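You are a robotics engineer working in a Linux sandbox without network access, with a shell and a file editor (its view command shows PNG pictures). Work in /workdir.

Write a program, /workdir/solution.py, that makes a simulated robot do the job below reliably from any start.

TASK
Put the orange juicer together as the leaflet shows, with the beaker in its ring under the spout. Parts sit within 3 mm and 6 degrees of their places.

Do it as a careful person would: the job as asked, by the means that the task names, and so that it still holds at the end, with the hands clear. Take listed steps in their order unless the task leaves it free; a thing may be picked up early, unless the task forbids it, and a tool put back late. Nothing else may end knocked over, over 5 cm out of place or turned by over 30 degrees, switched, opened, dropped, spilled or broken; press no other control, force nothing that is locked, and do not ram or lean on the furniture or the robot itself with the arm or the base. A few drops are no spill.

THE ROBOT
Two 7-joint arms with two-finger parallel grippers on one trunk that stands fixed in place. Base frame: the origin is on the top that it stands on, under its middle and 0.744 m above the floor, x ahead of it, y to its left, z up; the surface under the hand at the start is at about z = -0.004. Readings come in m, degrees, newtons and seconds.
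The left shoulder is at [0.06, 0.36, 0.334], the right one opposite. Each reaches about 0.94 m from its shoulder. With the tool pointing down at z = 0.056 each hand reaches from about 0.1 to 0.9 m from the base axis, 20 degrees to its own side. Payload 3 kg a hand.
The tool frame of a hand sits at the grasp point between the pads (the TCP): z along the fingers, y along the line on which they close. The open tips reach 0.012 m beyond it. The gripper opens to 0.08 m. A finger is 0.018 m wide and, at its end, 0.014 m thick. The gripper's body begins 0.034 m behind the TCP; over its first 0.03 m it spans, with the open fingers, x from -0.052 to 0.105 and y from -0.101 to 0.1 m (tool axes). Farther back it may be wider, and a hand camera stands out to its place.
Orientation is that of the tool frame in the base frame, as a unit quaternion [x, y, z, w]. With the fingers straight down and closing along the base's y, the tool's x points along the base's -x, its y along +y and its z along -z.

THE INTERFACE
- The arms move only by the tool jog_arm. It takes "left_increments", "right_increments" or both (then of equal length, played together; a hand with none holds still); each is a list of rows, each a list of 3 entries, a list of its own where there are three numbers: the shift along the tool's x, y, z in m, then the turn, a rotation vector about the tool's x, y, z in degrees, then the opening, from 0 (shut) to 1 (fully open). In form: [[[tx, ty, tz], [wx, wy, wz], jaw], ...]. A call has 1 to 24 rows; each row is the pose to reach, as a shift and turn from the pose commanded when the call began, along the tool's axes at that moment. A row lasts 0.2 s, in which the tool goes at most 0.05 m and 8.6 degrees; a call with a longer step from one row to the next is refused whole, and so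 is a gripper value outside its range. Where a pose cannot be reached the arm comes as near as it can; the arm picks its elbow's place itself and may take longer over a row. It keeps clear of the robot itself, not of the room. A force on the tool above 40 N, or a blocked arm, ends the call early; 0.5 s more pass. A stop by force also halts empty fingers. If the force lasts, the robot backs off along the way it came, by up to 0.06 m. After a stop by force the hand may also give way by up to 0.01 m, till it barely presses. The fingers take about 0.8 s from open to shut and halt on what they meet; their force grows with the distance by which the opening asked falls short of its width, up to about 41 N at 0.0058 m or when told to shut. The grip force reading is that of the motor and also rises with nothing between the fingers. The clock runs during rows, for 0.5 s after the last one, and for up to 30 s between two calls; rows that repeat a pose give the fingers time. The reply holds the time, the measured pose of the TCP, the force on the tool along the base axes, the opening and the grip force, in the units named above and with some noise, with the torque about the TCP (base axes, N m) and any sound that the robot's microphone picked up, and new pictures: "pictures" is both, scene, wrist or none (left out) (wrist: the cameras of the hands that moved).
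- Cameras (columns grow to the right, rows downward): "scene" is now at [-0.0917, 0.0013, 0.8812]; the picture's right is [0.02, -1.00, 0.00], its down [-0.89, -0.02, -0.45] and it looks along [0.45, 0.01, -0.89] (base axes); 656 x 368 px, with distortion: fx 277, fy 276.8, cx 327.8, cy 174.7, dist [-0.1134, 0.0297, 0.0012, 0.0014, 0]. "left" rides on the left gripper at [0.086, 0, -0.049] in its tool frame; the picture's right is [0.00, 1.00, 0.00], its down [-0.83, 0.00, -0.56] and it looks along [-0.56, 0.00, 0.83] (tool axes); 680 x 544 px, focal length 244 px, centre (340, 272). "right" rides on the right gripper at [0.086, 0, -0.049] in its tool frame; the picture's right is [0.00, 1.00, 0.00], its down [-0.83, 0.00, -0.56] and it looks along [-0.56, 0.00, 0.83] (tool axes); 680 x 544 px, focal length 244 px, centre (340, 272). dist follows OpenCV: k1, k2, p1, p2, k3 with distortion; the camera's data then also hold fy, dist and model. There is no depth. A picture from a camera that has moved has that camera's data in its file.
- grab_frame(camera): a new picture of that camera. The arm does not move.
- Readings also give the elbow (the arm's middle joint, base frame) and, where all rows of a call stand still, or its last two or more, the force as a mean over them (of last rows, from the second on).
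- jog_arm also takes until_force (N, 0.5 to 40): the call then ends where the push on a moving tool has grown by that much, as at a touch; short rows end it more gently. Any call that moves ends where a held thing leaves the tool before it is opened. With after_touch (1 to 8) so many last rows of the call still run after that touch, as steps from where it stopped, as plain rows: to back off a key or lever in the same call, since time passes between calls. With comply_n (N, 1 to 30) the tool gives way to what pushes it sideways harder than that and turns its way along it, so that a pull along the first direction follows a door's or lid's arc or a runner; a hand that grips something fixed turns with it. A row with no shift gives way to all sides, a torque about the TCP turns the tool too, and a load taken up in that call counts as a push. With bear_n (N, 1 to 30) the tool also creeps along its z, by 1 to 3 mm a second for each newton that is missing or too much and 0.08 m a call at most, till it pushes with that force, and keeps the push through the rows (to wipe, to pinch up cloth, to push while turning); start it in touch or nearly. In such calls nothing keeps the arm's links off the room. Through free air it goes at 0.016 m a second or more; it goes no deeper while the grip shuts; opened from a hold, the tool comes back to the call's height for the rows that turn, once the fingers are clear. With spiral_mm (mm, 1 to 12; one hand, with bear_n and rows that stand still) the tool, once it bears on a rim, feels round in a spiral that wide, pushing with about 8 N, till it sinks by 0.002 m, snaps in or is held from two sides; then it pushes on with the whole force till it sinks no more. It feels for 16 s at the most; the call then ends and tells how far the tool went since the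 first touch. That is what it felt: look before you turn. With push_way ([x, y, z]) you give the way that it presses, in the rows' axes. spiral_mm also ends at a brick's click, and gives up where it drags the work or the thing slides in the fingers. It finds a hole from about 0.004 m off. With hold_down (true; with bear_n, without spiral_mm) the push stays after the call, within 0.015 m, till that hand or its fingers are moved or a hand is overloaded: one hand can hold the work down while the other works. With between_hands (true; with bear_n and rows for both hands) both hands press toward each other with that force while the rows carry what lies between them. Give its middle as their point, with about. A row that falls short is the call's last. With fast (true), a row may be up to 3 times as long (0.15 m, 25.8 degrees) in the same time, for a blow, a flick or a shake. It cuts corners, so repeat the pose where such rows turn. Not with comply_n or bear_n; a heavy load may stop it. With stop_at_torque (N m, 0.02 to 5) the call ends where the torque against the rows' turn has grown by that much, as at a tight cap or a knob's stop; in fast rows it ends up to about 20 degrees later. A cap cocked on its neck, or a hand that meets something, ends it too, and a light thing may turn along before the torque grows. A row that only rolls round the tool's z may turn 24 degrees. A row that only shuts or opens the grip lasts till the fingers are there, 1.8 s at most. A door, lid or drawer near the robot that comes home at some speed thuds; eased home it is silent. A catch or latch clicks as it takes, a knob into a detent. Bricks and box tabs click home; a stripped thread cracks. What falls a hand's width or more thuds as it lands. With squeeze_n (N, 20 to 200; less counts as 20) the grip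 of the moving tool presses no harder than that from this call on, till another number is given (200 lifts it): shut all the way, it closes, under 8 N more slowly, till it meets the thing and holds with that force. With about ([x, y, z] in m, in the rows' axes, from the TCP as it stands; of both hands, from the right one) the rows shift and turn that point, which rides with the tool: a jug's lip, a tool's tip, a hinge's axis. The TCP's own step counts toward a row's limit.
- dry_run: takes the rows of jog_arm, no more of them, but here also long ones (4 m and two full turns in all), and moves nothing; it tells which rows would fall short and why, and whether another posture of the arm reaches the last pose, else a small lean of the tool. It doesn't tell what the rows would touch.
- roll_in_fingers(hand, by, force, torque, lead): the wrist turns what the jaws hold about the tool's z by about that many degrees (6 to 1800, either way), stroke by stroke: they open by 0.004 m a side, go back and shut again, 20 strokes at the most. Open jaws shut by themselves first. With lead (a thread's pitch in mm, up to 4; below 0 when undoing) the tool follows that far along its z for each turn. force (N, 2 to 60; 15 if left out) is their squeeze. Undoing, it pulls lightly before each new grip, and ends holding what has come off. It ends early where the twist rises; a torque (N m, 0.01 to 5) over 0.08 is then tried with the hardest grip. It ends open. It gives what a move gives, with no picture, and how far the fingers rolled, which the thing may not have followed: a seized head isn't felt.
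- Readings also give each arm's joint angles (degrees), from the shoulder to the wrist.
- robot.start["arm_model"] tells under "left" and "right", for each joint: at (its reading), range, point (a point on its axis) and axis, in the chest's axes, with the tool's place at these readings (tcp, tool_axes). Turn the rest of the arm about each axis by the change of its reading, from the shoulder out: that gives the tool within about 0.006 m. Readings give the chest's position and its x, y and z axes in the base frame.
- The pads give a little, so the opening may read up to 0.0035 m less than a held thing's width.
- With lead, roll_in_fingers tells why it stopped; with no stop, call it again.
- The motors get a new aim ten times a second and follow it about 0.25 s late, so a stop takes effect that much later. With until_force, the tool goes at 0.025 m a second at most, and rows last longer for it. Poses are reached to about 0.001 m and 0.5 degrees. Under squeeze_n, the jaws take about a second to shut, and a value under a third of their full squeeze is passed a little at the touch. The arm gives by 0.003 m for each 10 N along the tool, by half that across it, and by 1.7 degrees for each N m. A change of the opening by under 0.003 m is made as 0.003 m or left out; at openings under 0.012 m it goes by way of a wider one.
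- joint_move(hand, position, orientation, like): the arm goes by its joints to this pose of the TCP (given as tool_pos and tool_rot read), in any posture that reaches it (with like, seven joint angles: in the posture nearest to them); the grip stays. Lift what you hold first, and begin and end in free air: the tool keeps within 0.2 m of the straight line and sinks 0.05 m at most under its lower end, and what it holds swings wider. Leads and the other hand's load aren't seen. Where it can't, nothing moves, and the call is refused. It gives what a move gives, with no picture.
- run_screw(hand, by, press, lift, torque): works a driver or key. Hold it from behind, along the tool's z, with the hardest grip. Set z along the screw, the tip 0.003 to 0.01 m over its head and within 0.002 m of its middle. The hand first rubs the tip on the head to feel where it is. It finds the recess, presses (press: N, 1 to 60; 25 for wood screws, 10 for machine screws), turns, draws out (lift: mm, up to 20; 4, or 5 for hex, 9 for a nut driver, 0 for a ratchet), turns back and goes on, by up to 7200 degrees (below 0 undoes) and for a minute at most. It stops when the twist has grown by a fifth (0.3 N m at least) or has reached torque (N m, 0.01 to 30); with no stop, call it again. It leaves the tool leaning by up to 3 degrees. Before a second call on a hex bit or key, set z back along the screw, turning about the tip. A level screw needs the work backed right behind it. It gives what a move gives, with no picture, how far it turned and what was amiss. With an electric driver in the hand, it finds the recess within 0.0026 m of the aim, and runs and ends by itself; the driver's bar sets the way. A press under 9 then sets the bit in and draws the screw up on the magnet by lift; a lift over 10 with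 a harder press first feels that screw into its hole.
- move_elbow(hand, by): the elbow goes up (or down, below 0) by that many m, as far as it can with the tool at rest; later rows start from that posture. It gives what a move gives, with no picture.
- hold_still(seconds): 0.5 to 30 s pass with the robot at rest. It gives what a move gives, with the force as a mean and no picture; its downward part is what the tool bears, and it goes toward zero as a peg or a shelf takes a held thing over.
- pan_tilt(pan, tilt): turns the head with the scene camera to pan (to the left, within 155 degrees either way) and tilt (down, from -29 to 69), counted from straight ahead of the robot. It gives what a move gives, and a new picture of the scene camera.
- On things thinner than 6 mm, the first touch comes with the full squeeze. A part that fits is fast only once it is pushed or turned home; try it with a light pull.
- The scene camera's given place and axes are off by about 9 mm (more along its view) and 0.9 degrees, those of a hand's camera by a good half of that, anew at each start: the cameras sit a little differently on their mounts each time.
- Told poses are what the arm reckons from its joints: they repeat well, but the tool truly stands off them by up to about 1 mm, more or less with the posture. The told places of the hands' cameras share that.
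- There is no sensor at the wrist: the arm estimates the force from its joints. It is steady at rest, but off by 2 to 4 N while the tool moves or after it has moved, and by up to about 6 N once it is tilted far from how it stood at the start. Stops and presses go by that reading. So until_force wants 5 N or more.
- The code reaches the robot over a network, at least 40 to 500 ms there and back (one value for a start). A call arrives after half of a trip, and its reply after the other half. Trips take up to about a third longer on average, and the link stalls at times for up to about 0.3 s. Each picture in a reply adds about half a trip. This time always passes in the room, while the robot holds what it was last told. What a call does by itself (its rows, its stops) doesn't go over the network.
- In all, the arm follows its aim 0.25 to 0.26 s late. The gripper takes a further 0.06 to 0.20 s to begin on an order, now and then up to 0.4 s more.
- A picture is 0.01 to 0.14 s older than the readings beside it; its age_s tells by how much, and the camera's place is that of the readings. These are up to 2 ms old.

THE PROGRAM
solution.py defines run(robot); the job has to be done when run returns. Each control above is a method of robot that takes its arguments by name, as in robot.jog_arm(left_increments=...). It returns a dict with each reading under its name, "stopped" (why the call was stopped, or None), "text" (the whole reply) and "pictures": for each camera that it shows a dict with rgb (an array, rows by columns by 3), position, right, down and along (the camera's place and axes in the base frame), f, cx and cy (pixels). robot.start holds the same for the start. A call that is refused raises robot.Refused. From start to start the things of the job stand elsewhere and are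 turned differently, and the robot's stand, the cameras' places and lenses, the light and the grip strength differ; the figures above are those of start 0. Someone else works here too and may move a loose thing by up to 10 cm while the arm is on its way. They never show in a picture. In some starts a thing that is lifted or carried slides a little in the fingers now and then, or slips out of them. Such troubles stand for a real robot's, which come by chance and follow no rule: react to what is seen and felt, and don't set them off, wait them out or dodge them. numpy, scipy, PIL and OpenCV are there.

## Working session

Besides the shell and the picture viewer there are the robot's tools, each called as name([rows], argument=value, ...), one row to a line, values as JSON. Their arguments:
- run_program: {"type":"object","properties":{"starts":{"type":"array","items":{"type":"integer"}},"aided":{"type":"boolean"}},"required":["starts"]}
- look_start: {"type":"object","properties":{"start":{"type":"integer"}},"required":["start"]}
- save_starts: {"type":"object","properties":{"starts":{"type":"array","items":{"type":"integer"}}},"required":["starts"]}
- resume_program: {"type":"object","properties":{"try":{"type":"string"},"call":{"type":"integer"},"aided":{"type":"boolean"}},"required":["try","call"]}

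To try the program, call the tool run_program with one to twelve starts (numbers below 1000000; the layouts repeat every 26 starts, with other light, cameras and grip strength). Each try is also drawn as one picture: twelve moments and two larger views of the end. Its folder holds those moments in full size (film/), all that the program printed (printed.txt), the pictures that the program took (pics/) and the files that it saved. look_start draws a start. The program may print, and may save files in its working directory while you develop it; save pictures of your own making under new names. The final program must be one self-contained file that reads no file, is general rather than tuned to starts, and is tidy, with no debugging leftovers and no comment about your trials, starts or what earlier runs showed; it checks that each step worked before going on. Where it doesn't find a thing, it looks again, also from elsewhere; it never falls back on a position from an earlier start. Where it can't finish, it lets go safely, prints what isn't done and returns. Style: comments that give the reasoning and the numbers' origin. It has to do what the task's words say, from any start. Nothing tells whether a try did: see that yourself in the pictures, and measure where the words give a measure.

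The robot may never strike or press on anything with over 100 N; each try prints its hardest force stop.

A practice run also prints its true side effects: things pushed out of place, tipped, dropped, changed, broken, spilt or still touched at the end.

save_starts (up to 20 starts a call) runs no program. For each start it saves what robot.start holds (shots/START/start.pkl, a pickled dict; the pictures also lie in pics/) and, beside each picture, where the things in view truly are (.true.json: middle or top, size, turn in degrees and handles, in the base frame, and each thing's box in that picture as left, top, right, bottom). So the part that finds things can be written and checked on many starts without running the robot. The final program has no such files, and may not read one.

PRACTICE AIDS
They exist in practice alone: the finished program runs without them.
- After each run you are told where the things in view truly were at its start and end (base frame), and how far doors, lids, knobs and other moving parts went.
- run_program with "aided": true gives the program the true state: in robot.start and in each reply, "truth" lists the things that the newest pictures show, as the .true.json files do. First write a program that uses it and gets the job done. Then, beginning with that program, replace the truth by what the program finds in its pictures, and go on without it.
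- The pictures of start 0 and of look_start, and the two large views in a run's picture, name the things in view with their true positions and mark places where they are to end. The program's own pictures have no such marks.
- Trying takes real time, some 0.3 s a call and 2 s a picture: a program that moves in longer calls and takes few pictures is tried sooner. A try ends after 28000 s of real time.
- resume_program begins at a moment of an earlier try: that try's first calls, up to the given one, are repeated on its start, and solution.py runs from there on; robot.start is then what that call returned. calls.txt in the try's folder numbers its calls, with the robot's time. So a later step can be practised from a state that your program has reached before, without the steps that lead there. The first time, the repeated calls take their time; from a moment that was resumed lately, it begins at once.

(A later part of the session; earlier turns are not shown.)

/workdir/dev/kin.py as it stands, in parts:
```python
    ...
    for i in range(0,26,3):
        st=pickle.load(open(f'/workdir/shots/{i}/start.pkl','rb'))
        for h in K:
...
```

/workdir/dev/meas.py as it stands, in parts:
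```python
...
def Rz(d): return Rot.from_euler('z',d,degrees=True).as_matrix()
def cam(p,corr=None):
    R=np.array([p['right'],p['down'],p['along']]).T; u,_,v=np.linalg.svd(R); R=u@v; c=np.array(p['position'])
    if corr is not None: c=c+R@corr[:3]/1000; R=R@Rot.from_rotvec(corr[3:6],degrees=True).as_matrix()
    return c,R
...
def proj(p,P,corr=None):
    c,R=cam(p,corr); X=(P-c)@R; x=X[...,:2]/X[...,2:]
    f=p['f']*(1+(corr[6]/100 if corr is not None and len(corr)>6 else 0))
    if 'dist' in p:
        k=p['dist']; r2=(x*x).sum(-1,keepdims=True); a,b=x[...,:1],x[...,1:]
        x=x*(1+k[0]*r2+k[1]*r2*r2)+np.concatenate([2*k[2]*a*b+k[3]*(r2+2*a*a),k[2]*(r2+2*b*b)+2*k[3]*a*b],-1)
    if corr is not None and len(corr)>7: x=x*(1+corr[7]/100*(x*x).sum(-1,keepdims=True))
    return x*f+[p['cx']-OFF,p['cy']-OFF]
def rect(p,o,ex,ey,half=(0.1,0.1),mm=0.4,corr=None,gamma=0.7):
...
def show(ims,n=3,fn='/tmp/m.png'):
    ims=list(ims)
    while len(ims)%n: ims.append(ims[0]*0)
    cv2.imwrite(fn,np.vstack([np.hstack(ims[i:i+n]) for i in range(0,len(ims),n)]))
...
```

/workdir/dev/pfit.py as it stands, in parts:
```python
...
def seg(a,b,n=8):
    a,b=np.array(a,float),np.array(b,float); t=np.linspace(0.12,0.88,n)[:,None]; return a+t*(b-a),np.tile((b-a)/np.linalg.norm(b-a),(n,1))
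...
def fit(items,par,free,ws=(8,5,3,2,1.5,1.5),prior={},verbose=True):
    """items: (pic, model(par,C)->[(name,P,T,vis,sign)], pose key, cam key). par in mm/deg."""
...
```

View /tmp/m.png

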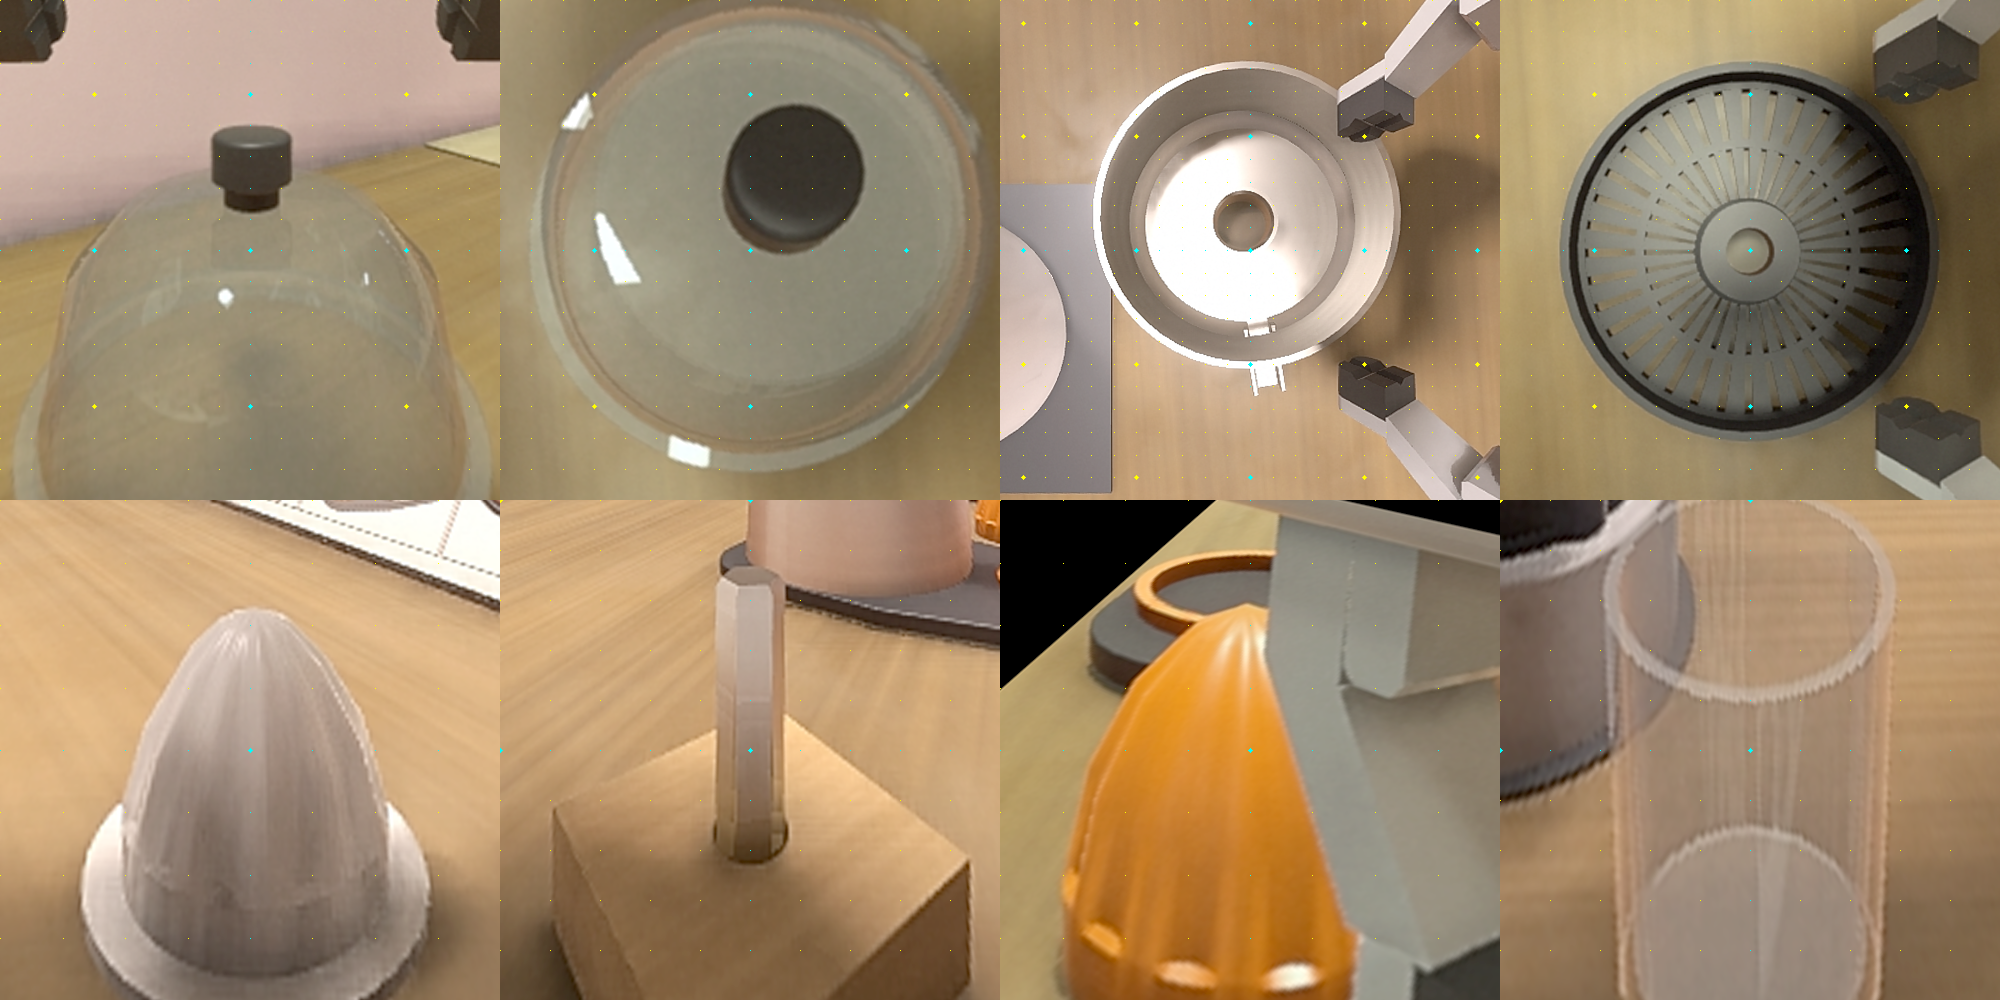

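```bash
cd /workdir/dev; cat > t6.py <<'EOF'
from pfit import *
L=pickle.load(open('/workdir/runs/006_start22/log.pkl','rb')); par=pickle.load(open('c22.pkl','rb'))
def tri(obs):
    A=np.zeros((3,3));b=np.zeros(3)
    for i,u in obs:
        p=L[i]; c,R=cam(p,par[p['cam']]); d=R@[(u[0]-339.5)/244.5,(u[1]-271.5)/244.5,1]; d/=np.linalg.norm(d); M=np.eye(3)-np.outer(d,d); A+=M; b+=M@c
    return np.linalg.solve(A,b)*1000
print('clamp corners',tri([(29,(301,142)),(30,(456,84))]),tri([(29,(330,117)),(30,(507,15))]),tri([(29,(382,178)),(30,(652,97))]),'pole foot',tri([(29,(341,166)),(30,(550,103))]))
R=Rz(-86)
ims=[rect(L[29],[0,0,0.35],[1,0,0],[0,0,1],(.25,.35),1.2,par['right']),rect(L[30],[0.06,0.36,0.35],[1,0,0],[0,0,1],(.25,.35),1.2,par['right']),
 rect(L[14],[0.1,0,0],[1,0,0],[0,1,0],(.35,.49),1.68)[:584,:417],rect(L[27],[0.35,0.15,0.35],[1,0,0],[0,0,1],(.125,.175),.6,par['right'])]
ims=[cv2.resize(i,(417,584)) for i in ims]
show(ims,4)
# leaflet front corners
print(tri([(27,(45,176)),(4,(651,476))]), tri([(27,(242,235)),(4,(417,479))]))
EOF
python3 t6.py
```

```text
clamp corners [68.8  24.48 88.68] [ 43.05 -15.81  46.9 ] [-93.18 -32.64 101.74] pole foot [ -7.3    0.35 106.36]
[379.58  74.37 275.01] [439.01  56.74 288.38]
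```

View /tmp/m.png

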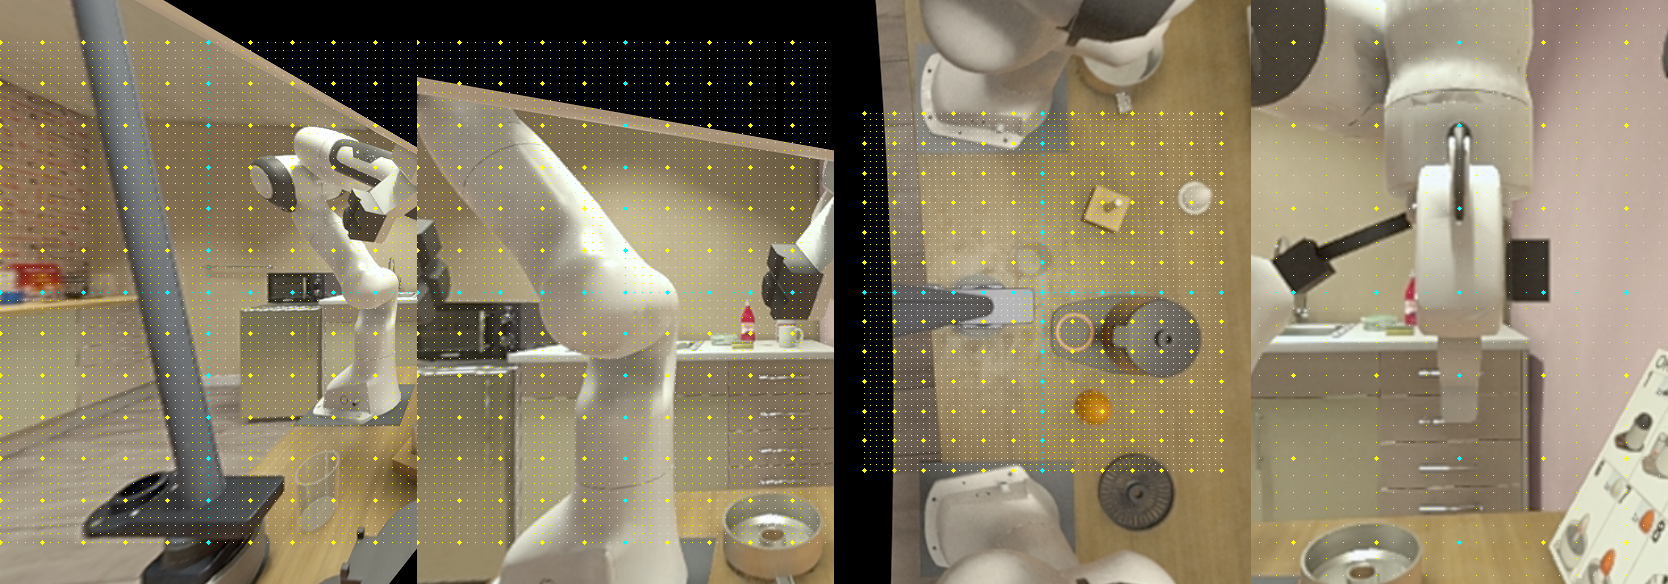

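```bash
mkdir -p /workdir/dev/src; cd /workdir/dev/src; cat > 10_geometry.py <<'EOF'
from dataclasses import dataclass, field

import cv2
import numpy as np
from scipy.sparse.csgraph import dijkstra
from scipy.spatial.transform import Rotation


class Trouble(Exception):
    """A step did not work; the message says what was seen or felt."""


# ---------------------------------------------------------------------------
# Poses: 4 x 4 matrices, lengths in metres, angles in degrees
# ---------------------------------------------------------------------------
X, Y, Z = 0, 1, 2
UP = np.array([0.0, 0.0, 1.0])
FINGERS_DOWN = np.diag([-1.0, 1.0, -1.0])


def rot(axis, degrees):
    """Rotation matrices about a coordinate axis, for one angle or an array."""
    angle = np.radians(np.asarray(degrees, float))
    i, j = (axis + 1) % 3, (axis + 2) % 3
    matrix = np.zeros(angle.shape + (3, 3))
    matrix[..., axis, axis] = 1
    matrix[..., i, i] = matrix[..., j, j] = np.cos(angle)
    matrix[..., j, i] = np.sin(angle)
    matrix[..., i, j] = -np.sin(angle)
    return matrix


def pose(position=(0, 0, 0), axes=np.eye(3)):
    matrix = np.eye(4)
    matrix[:3, :3], matrix[:3, 3] = axes, position
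    return matrix


def upright(x, y, z, yaw=0.0):
    return pose((x, y, z), rot(Z, yaw))


def shifted(frame, step):
    """The frame moved by a step given in base axes."""
    return pose(frame[:3, 3] + step, frame[:3, :3])


def raised(frame, height):
    return shifted(frame, height * UP)


def inverse(frame):
    return pose(-frame[:3, 3] @ frame[:3, :3], frame[:3, :3].T)


def placed(frame, points):
    return np.asarray(points) @ frame[:3, :3].T + frame[:3, 3]


def yaw_of(frame):
    return np.degrees(np.arctan2(frame[1, 0] - frame[0, 1], frame[0, 0] + frame[1, 1]))


def tilt_of(frame):
    return np.degrees(np.arccos(np.clip(frame[2, 2], -1, 1)))


def wrapped(angle, period=360.0):
    return (angle + period / 2) % period - period / 2


def apart(a, b):
    """Distance between two frames as seen from above."""
    return np.linalg.norm(a[:2, 3] - b[:2, 3])


def unit(vectors):
    return vectors / (np.linalg.norm(vectors, axis=-1, keepdims=True) + 1e-12)


EOF
cat > 20_kinematics.py <<'EOF'
# ---------------------------------------------------------------------------
# Arm kinematics. Link lengths, signs and ranges are those of the robot's
# arm_model with all joints turned to zero.
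# ---------------------------------------------------------------------------
SIDES = ("left", "right")
SHOULDER = {"left": np.array([0.06, 0.36, 0.334]), "right": np.array([0.06, -0.36, 0.334])}
JOINT_SIGNS = {"left": np.array([-1.0, 1, -1, 1, -1, 1, -1]), "right": np.ones(7)}
JOINT_RANGE = np.array([[-164.0, 164], [-99, 99], [-164, 164], [6, 174],
                        [-164, 164], [-33, 179], [-209, 119]])
SHOULDER_TO_ELBOW = np.array([0.0825, 0, 0.316])
ELBOW_TO_WRIST = np.array([-0.0825, 0, 0.384])
WRIST_TO_TCP = np.array([-0.088, 0, 0.207])
LAST_JOINT_SAMPLES = np.arange(-205.0, 116.0, 5.0)


def link_frames(side, joints):
    """(origin, axes) of upper arm, forearm, wrist and tool, for postures (..., 7)."""
    q = np.asarray(joints, float) * JOINT_SIGNS[side]
    upper = rot(Z, q[..., 0]) @ rot(Y, q[..., 1]) @ rot(Z, q[..., 2])
    elbow = SHOULDER[side] + upper @ SHOULDER_TO_ELBOW
    bent = upper @ rot(Y, q[..., 3])
    wrist = elbow + bent @ ELBOW_TO_WRIST
    forearm = bent @ rot(Z, q[..., 4])
    last = forearm @ rot(Y, q[..., 5])
    tcp = wrist + last @ WRIST_TO_TCP
    return (elbow, upper), (wrist, forearm), (wrist, last), (tcp, last @ rot(Z, q[..., 6]))


def tool_pose(side, joints):
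    return pose(*link_frames(side, joints)[3])


def postures(side, tool):
    """All postures that reach a tool pose, in closed form; NaN where there is none.

    The last joint's angle is the free parameter. It fixes the wrist's place, whose distance
    from the shoulder gives the elbow's bend. Wrist and shoulder each have two solutions.
    """
    signs = JOINT_SIGNS[side]
    q7 = LAST_JOINT_SAMPLES * signs[6]
    last = tool[:3, :3] @ rot(Z, -q7)
    reach = SHOULDER[side] - tool[:3, 3] + last @ WRIST_TO_TCP
    a, b = np.linalg.norm(SHOULDER_TO_ELBOW), np.linalg.norm(ELBOW_TO_WRIST)
    straight = np.arcsin(SHOULDER_TO_ELBOW[0] / a) - np.arcsin(ELBOW_TO_WRIST[0] / b)
    found = []
    with np.errstate(invalid="ignore"):
        q4 = np.degrees(straight + np.arccos(((reach ** 2).sum(1) - a * a - b * b) / (2 * a * b)))
        in_forearm = -(rot(Y, -q4) @ SHOULDER_TO_ELBOW + ELBOW_TO_WRIST)
        in_last = np.einsum("nji,nj->ni", last, reach)
        spread = np.arccos(in_forearm[:, Z] / np.hypot(in_last[:, X], in_last[:, Z]))
        for wrist_way in (1, -1):
            q6 = np.degrees(np.arctan2(-in_last[:, X], in_last[:, Z]) + wrist_way * spread)
            turned = np.einsum("nij,nj->ni", rot(Y, q6), in_last)
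            q5 = np.degrees(np.arctan2(0, in_forearm[:, X]) - np.arctan2(turned[:, Y], turned[:, X]))
            upper = last @ rot(Y, -q6) @ rot(Z, -q5) @ rot(Y, -q4)
            for way in (1, -1):
                q1 = np.degrees(np.arctan2(way * upper[:, 1, 2], way * upper[:, 0, 2]))
                q2 = way * np.degrees(np.arccos(np.clip(upper[:, 2, 2], -1, 1)))
                q3 = np.degrees(np.arctan2(way * upper[:, 2, 1], -way * upper[:, 2, 0]))
                found.append(np.stack([q1, q2, q3, q4, q5, q6, q7], 1) * signs)
    middle = JOINT_RANGE.mean(1)
    return wrapped(np.concatenate(found) - middle) + middle


def joint_room(joints):
    """Degrees left to the nearest joint limit; negative beyond it or without a solution."""
    room = np.minimum(joints - JOINT_RANGE[:, 0], JOINT_RANGE[:, 1] - joints).min(-1)
    return np.nan_to_num(room, nan=-1.0)


def reaching(side, tool, room=2.0):
    joints = postures(side, tool)
    return joints[joint_room(joints) > room]


def awkwardness(side, joints):
    """Low for a posture with the elbow up, an untwisted arm and room in every joint."""
    elbow_height = link_frames(side, joints)[0][0][..., Z]
    twist = np.abs(joints[..., [0, 2, 4]]) @ [0.004, 0.008, 0.006]
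    return twist + 8 * np.maximum(0.58 - elbow_height, 0) + 0.15 * np.maximum(14 - joint_room(joints), 0)


EOF
cat > 30_collision.py <<'EOF'
# ---------------------------------------------------------------------------
# Clearances. The moving arm is a set of balls, whatever stands still a set of prisms.
# The robot's sizes come from its data sheet and from calibrated pictures of it.
# ---------------------------------------------------------------------------
def prism(frame, half_x, half_y, radius, bottom, top):
    """A rectangle with a margin of radius around it, drawn out along the frame's z."""
    return frame @ pose((0, 0, (bottom + top) / 2)), (half_x, half_y, (top - bottom) / 2, radius)


def rod(start, end, radius):
    start, end = np.asarray(start, float), np.asarray(end, float)
    axes = Rotation.align_vectors([end - start], [UP])[0].as_matrix()
    return prism(pose(start, axes), 0, 0, radius, 0, np.linalg.norm(end - start))


def gaps(prisms, points):
    """Signed distance from each point (..., 3) to the nearest prism."""
    nearest = np.full(points.shape[:-1], 1.0)
    low, high = points.reshape(-1, 3).min(0), points.reshape(-1, 3).max(0)
    for frame, (half_x, half_y, half_z, radius) in prisms:
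        extent = np.abs(frame[:3, :3]) @ [half_x + radius, half_y + radius, half_z] + 0.15
        if np.any(frame[:3, 3] - extent > high) or np.any(frame[:3, 3] + extent < low):
            continue
        over = np.abs((points - frame[:3, 3]) @ frame[:3, :3]) - [half_x, half_y, half_z]
        aside = np.hypot(np.maximum(over[..., X], 0), np.maximum(over[..., Y], 0)) - radius
        outside = np.hypot(np.maximum(aside, 0), np.maximum(over[..., Z], 0))
        nearest = np.minimum(nearest, outside + np.minimum(np.maximum(aside, over[..., Z]), 0))
    return nearest


def balls(xs, ys, zs, radius):
    return np.array([(x, y, z, radius) for x in xs for y in ys for z in zs], float)


UPPER_ARM_BALLS = np.vstack([balls([-0.0825], [0], [-0.15, -0.08], 0.062),
                             balls([0], [-0.05, 0.05], [0], 0.062)])
FOREARM_BALLS = np.vstack([balls([0], [0], [-0.3, -0.24], 0.062),
                           balls([0], [-0.05, 0.05], [-0.17, -0.11, -0.05, 0], 0.052)])
WRIST_BALLS = balls([-0.088], [0], [-0.04, 0.01, 0.06], 0.05)
HAND_BALLS = np.vstack([
    balls([-0.02, 0.02], np.linspace(-0.095, 0.095, 9), [-0.04], 0.006),  # underside of the body
    balls([0], np.linspace(-0.075, 0.075, 5), [-0.075], 0.03),
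    balls([-0.046], [-0.012, 0.012], [-0.052], 0.007),  # the box on its back
    balls([0.094], [-0.008, 0.008], [-0.05], 0.016),  # the camera
    balls([0.05, 0.072], [0], [-0.064], 0.012)])  # its stalk
TRUNK = [rod((-0.007, 0, 0.1), (-0.19, 0, 0.95), 0.025),  # the head's pole
         prism(upright(-0.015, 0, 0), 0.075, 0.025, 0.01, 0, 0.107),  # its clamp
         prism(upright(0, 0, 0), 0, 0, 0.055, 0, 0.06)]
for _shoulder in SHOULDER.values():
    _foot = upright(*_shoulder[:2], 0)
    TRUNK += [prism(_foot, 0, 0, 0.062, 0, 0.38),
              prism(_foot @ pose((-0.04, 0, 0)), 0.04, 0, 0.072, 0, 0.13),
              prism(_foot @ pose((-0.065, 0, 0)), 0.06, 0.07, 0.03, 0, 0.03)]


def hand_balls(opening, load=None):
    """Balls round hand, fingers and what they hold, in the tool frame."""
    pad = opening / 2 + 0.007
    fingers = [balls([-0.003, 0.003], [-pad, pad], [0.005, -0.006], 0.007),
               balls([0], [-pad - 0.008, pad + 0.008], [-0.022], 0.011)]
    return np.vstack([HAND_BALLS] + fingers + ([] if load is None else [load]))


def ball_clearance(prisms, origin, axes, cover):
    centres = origin[..., None, :] + cover[:, :3] @ np.swapaxes(axes, -1, -2)
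    return (gaps(prisms, centres) - cover[:, 3]).min(-1)


def arm_clearance(side, joints, prisms):
    """Clearance of the links, without the hand, for postures (n, 7)."""
    frames = link_frames(side, joints)
    covers = UPPER_ARM_BALLS, FOREARM_BALLS, WRIST_BALLS
    return np.min([ball_clearance(prisms, *frame, cover) for frame, cover in zip(frames, covers)], 0)


def arm_prisms(side, joints):
    """An arm that stands still, as an obstacle for the other."""
    (elbow, _), (wrist, _), (_, last), (tcp, axes) = link_frames(side, joints)
    return [rod(SHOULDER[side], elbow + 0.05 * unit(elbow - SHOULDER[side]), 0.11),
            rod(elbow + 0.07 * unit(elbow - wrist), wrist + 0.06 * unit(wrist - elbow), 0.115),
            rod(wrist + last @ [-0.088, 0, -0.09], tcp, 0.06),
            prism(pose(tcp, axes) @ pose((0.026, 0, 0)), 0.08, 0.1, 0.005, -0.13, 0.012)]


def find_path(side, start, goal, prisms, hand, margin, max_tilt, rng):
    """Postures that lead from start to goal by straight, clear joint moves, or None.

    A lazy roadmap: the shortest way through the nodes is tested hop by hop, and hops that
    fail are struck out. An end that lies nearer than the margin to something may be left
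    or reached as long as the way gets no nearer.
    """
    def clearance(joints):
        tool = link_frames(side, joints)[3]
        return np.minimum(ball_clearance(prisms, *tool, hand), arm_clearance(side, joints, prisms))

    def level(joints):
        return link_frames(side, joints)[3][1][:, 2, 2] < -np.cos(np.radians(max_tilt))

    ends = np.array([start, goal])
    end_places = link_frames(side, ends)[3][0]
    end_gaps = np.minimum(clearance(ends) - 0.002, margin)

    def hop_is_clear(a, b):
        joints = np.linspace(a, b, 4 + int(np.abs(b - a).max() / 2.5))
        tcp = link_frames(side, joints)[3][0]
        from_ends = np.linalg.norm(tcp[:, None] - end_places, axis=2)
        needed = np.minimum((end_gaps + 0.15 * from_ends).min(1), margin)
        # joint_move itself refuses to sink 0.05 m or to stray 0.2 m from the straight line.
        stray = np.linalg.norm(tcp - np.linspace(tcp[0], tcp[-1], len(tcp)), axis=1).max()
        sink = min(tcp[0, Z], tcp[-1, Z]) - tcp[:, Z].min()
        return stray < 0.1 and sink < 0.03 and level(joints[1:-1]).all() and np.all(clearance(joints) >= needed)

    if hop_is_clear(start, goal):
        return [goal]
    nodes = []
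    for end in ends:
        for height in (0.03, 0.06, 0.1, 0.15, 0.22, 0.3):
            above = reaching(side, raised(tool_pose(side, end), height))
            nodes += list(above[np.argsort(np.abs(above - end).sum(1))[:1]])
    share = np.clip(rng.uniform(-0.15, 1.15, (900, 1)), 0, 1)
    scatter = rng.normal(size=(900, 7)) * [25, 20, 20, 20, 25, 20, 25] * rng.uniform(0.2, 1.5, (900, 1))
    lift = rng.uniform(0, 1, (900, 1)) * [0, -30, 0, -15, 0, 30, 0]
    nodes = np.vstack([np.reshape(nodes, (-1, 7)), start + share * (goal - start) + scatter + lift])
    nodes = nodes[(joint_room(nodes) > 3) & (nodes[:, 5] < 125) & level(nodes)]
    nodes = np.vstack([ends, nodes[clearance(nodes) > margin / 2][:150]])
    # A hop's start and stop take as long as 40 degrees of travel.
    length = np.linalg.norm((nodes[:, None] - nodes) * [1, 1.5, 1, 1, 0.7, 0.7, 0.4], axis=2)
    cost = 40 + length + length ** 2 / 300
    passed = set()
    for _ in range(500):
        distance, before = dijkstra(cost, indices=0, return_predecessors=True)
        if not np.isfinite(distance[1]):
            break
        way = [1]
        while way[0] != 0:
            way.insert(0, before[way[0]])
        for hop in zip(way, way[1:]):
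            if hop not in passed and not hop_is_clear(*nodes[list(hop)]):
                cost[hop] = cost[hop[::-1]] = 0
                break
            passed.add(hop)
        else:
            return list(nodes[way[1:]])
    return None


EOF
cd ..; cat > t7.py <<'EOF'
from pfit import *
L=pickle.load(open('/workdir/runs/006_start22/log.pkl','rb')); par=pickle.load(open('c22.pkl','rb'))
# leaflet: front board
R=Rz(-86); o=np.array([0.58,0.305,-0.0012])
for lean in (20,25,30):
    pass
def board(g,C):
    o=[]; s,c=np.sin(np.radians(g['lean'])),np.cos(np.radians(g['lean']))
    P=lambda u,v:[u,g['y0']+v*s,g['z0']+v*c]
    w=g['w']/2
    for n,a,b in(('top',P(-w,g['h']),P(w,g['h'])),('bot',P(-w,0),P(w,0)),('l',P(-w,0),P(-w,g['h'])),('r',P(w,0),P(w,g['h']))):
        c_=seg(a,b,30); o.append((n,*c_,np.ones(30,bool),None))
    return o
par.update(Lf=[580,305,-1.3,-86],lean=22,y0=-96,z0=1,w=420,h=285)
its=[(L[i],board,'Lf',L[i]['cam']) for i in (4,19,27,29,30,0,15)]
par,ims=fit(its,par,['lean','y0','h'],ws=(25,15,8,4))
par,ims=fit(its,par,['lean','y0','h','w','z0','Lf'],ws=(4,3,2),prior={'Lf':([580,305,-1.3,-86],[.3,.3,.1,.3])})
s,c=np.sin(np.radians(par['lean'])),np.cos(np.radians(par['lean']))
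im=rect(L[27],o+R@[0,(par['y0']+150*s)/1000,(par['z0']+150*c)/1000],R[:,0],R@[0,s,c],(.24,.17),.48,par['right'])
cv2.imwrite('/tmp/m.png',np.hstack([np.vstack([cv2.resize(i,(354,354)) for i in ims[:2]]),np.vstack([cv2.resize(i,(354,354)) for i in ims[2:4]]),im[:708]]))
EOF
python3 t7.py
```

```text
lean 28.16 +- [0.04]
y0 -92.18 +- [0.09]
h 301.01 +- [0.12]
{'top': (30, 0.11), 'bot': (152, 0.58), 'l': (120, 1.06), 'r': (98, 0.31)}
[0.71, 0.53, 0.8, 0.0, 0.4, 0.26, 0.37]
lean 29.93 +- [0.05]
y0 -96.31 +- [0.34]
h 300.53 +- [0.13]
w 419.93 +- [0.36]
z0 4.71 +- [0.16]
Lf [579.99 305.32  -1.3  -85.66] +- [0.3  0.19 0.1  0.04]
{'top': (30, 0.04), 'bot': (151, 0.18), 'l': (120, 0.22), 'r': (98, 0.2)}
[0.25, 0.39, 0.06, 0.0, 0.09, 0.1, 0.2]/workdir/dev/pfit.py:71: RuntimeWarning: divide by zero encountered in scalar divide
  cs=curves(it); U=np.vstack([c[1][c[3]] for c in cs]+[[[340,272]]][:int(not any(c[3].any() for c in cs))]); c0=(U.min(0)+U.max(0))/2; s=min(440/np.ptp(U,axis=0).max(),6)
```

View /tmp/m.png

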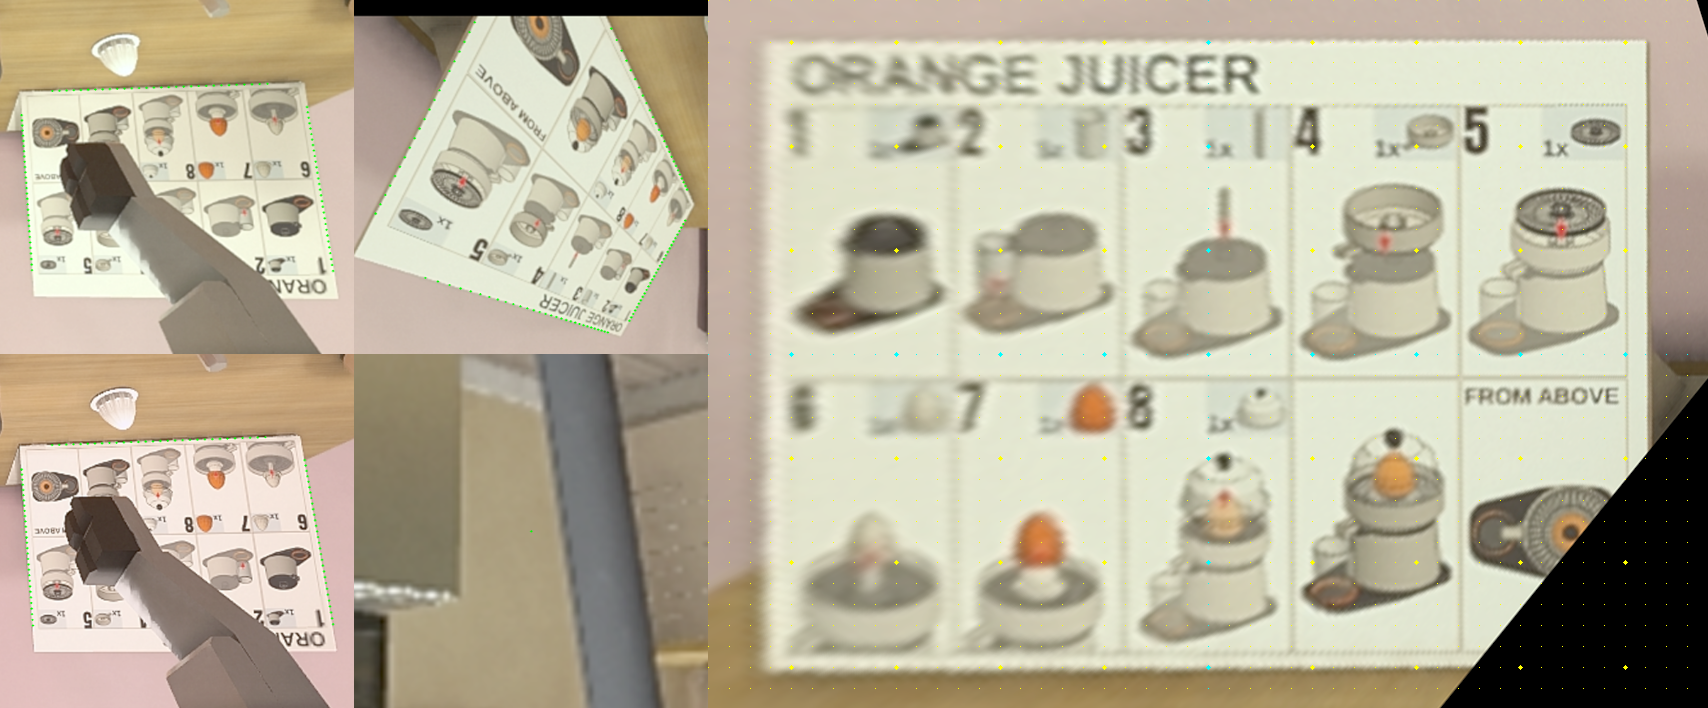

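```bash
cd /workdir/dev; cat > t8.py <<'EOF'
from meas import *
ims=[]
for i in range(26):
    p=pickle.load(open(f'/workdir/shots/{i}/start.pkl','rb'))['pictures']['scene']
    a=np.arange(0.75,-0.75,-0.005); b=np.arange(1.0,-0.2,-0.005)
    P=np.stack(np.broadcast_arrays(b[:,None],a[None,:],-0.004),-1); u=proj(p,P).astype(np.float32)
    im=cv2.remap(p['rgb'][...,::-1].copy(),u[...,0],u[...,1],cv2.INTER_LINEAR); im=((im/255.)**0.7*255).astype(np.uint8)
    for x in(0.7,0.8): im[int((1-x)/0.005),::4]=(0,255,255)
    cv2.putText(im,str(i),(5,20),0,0.6,(0,255,255),2); ims.append(im)
show(ims,7)
EOF
python3 t8.py
```

```text
(no output)
```

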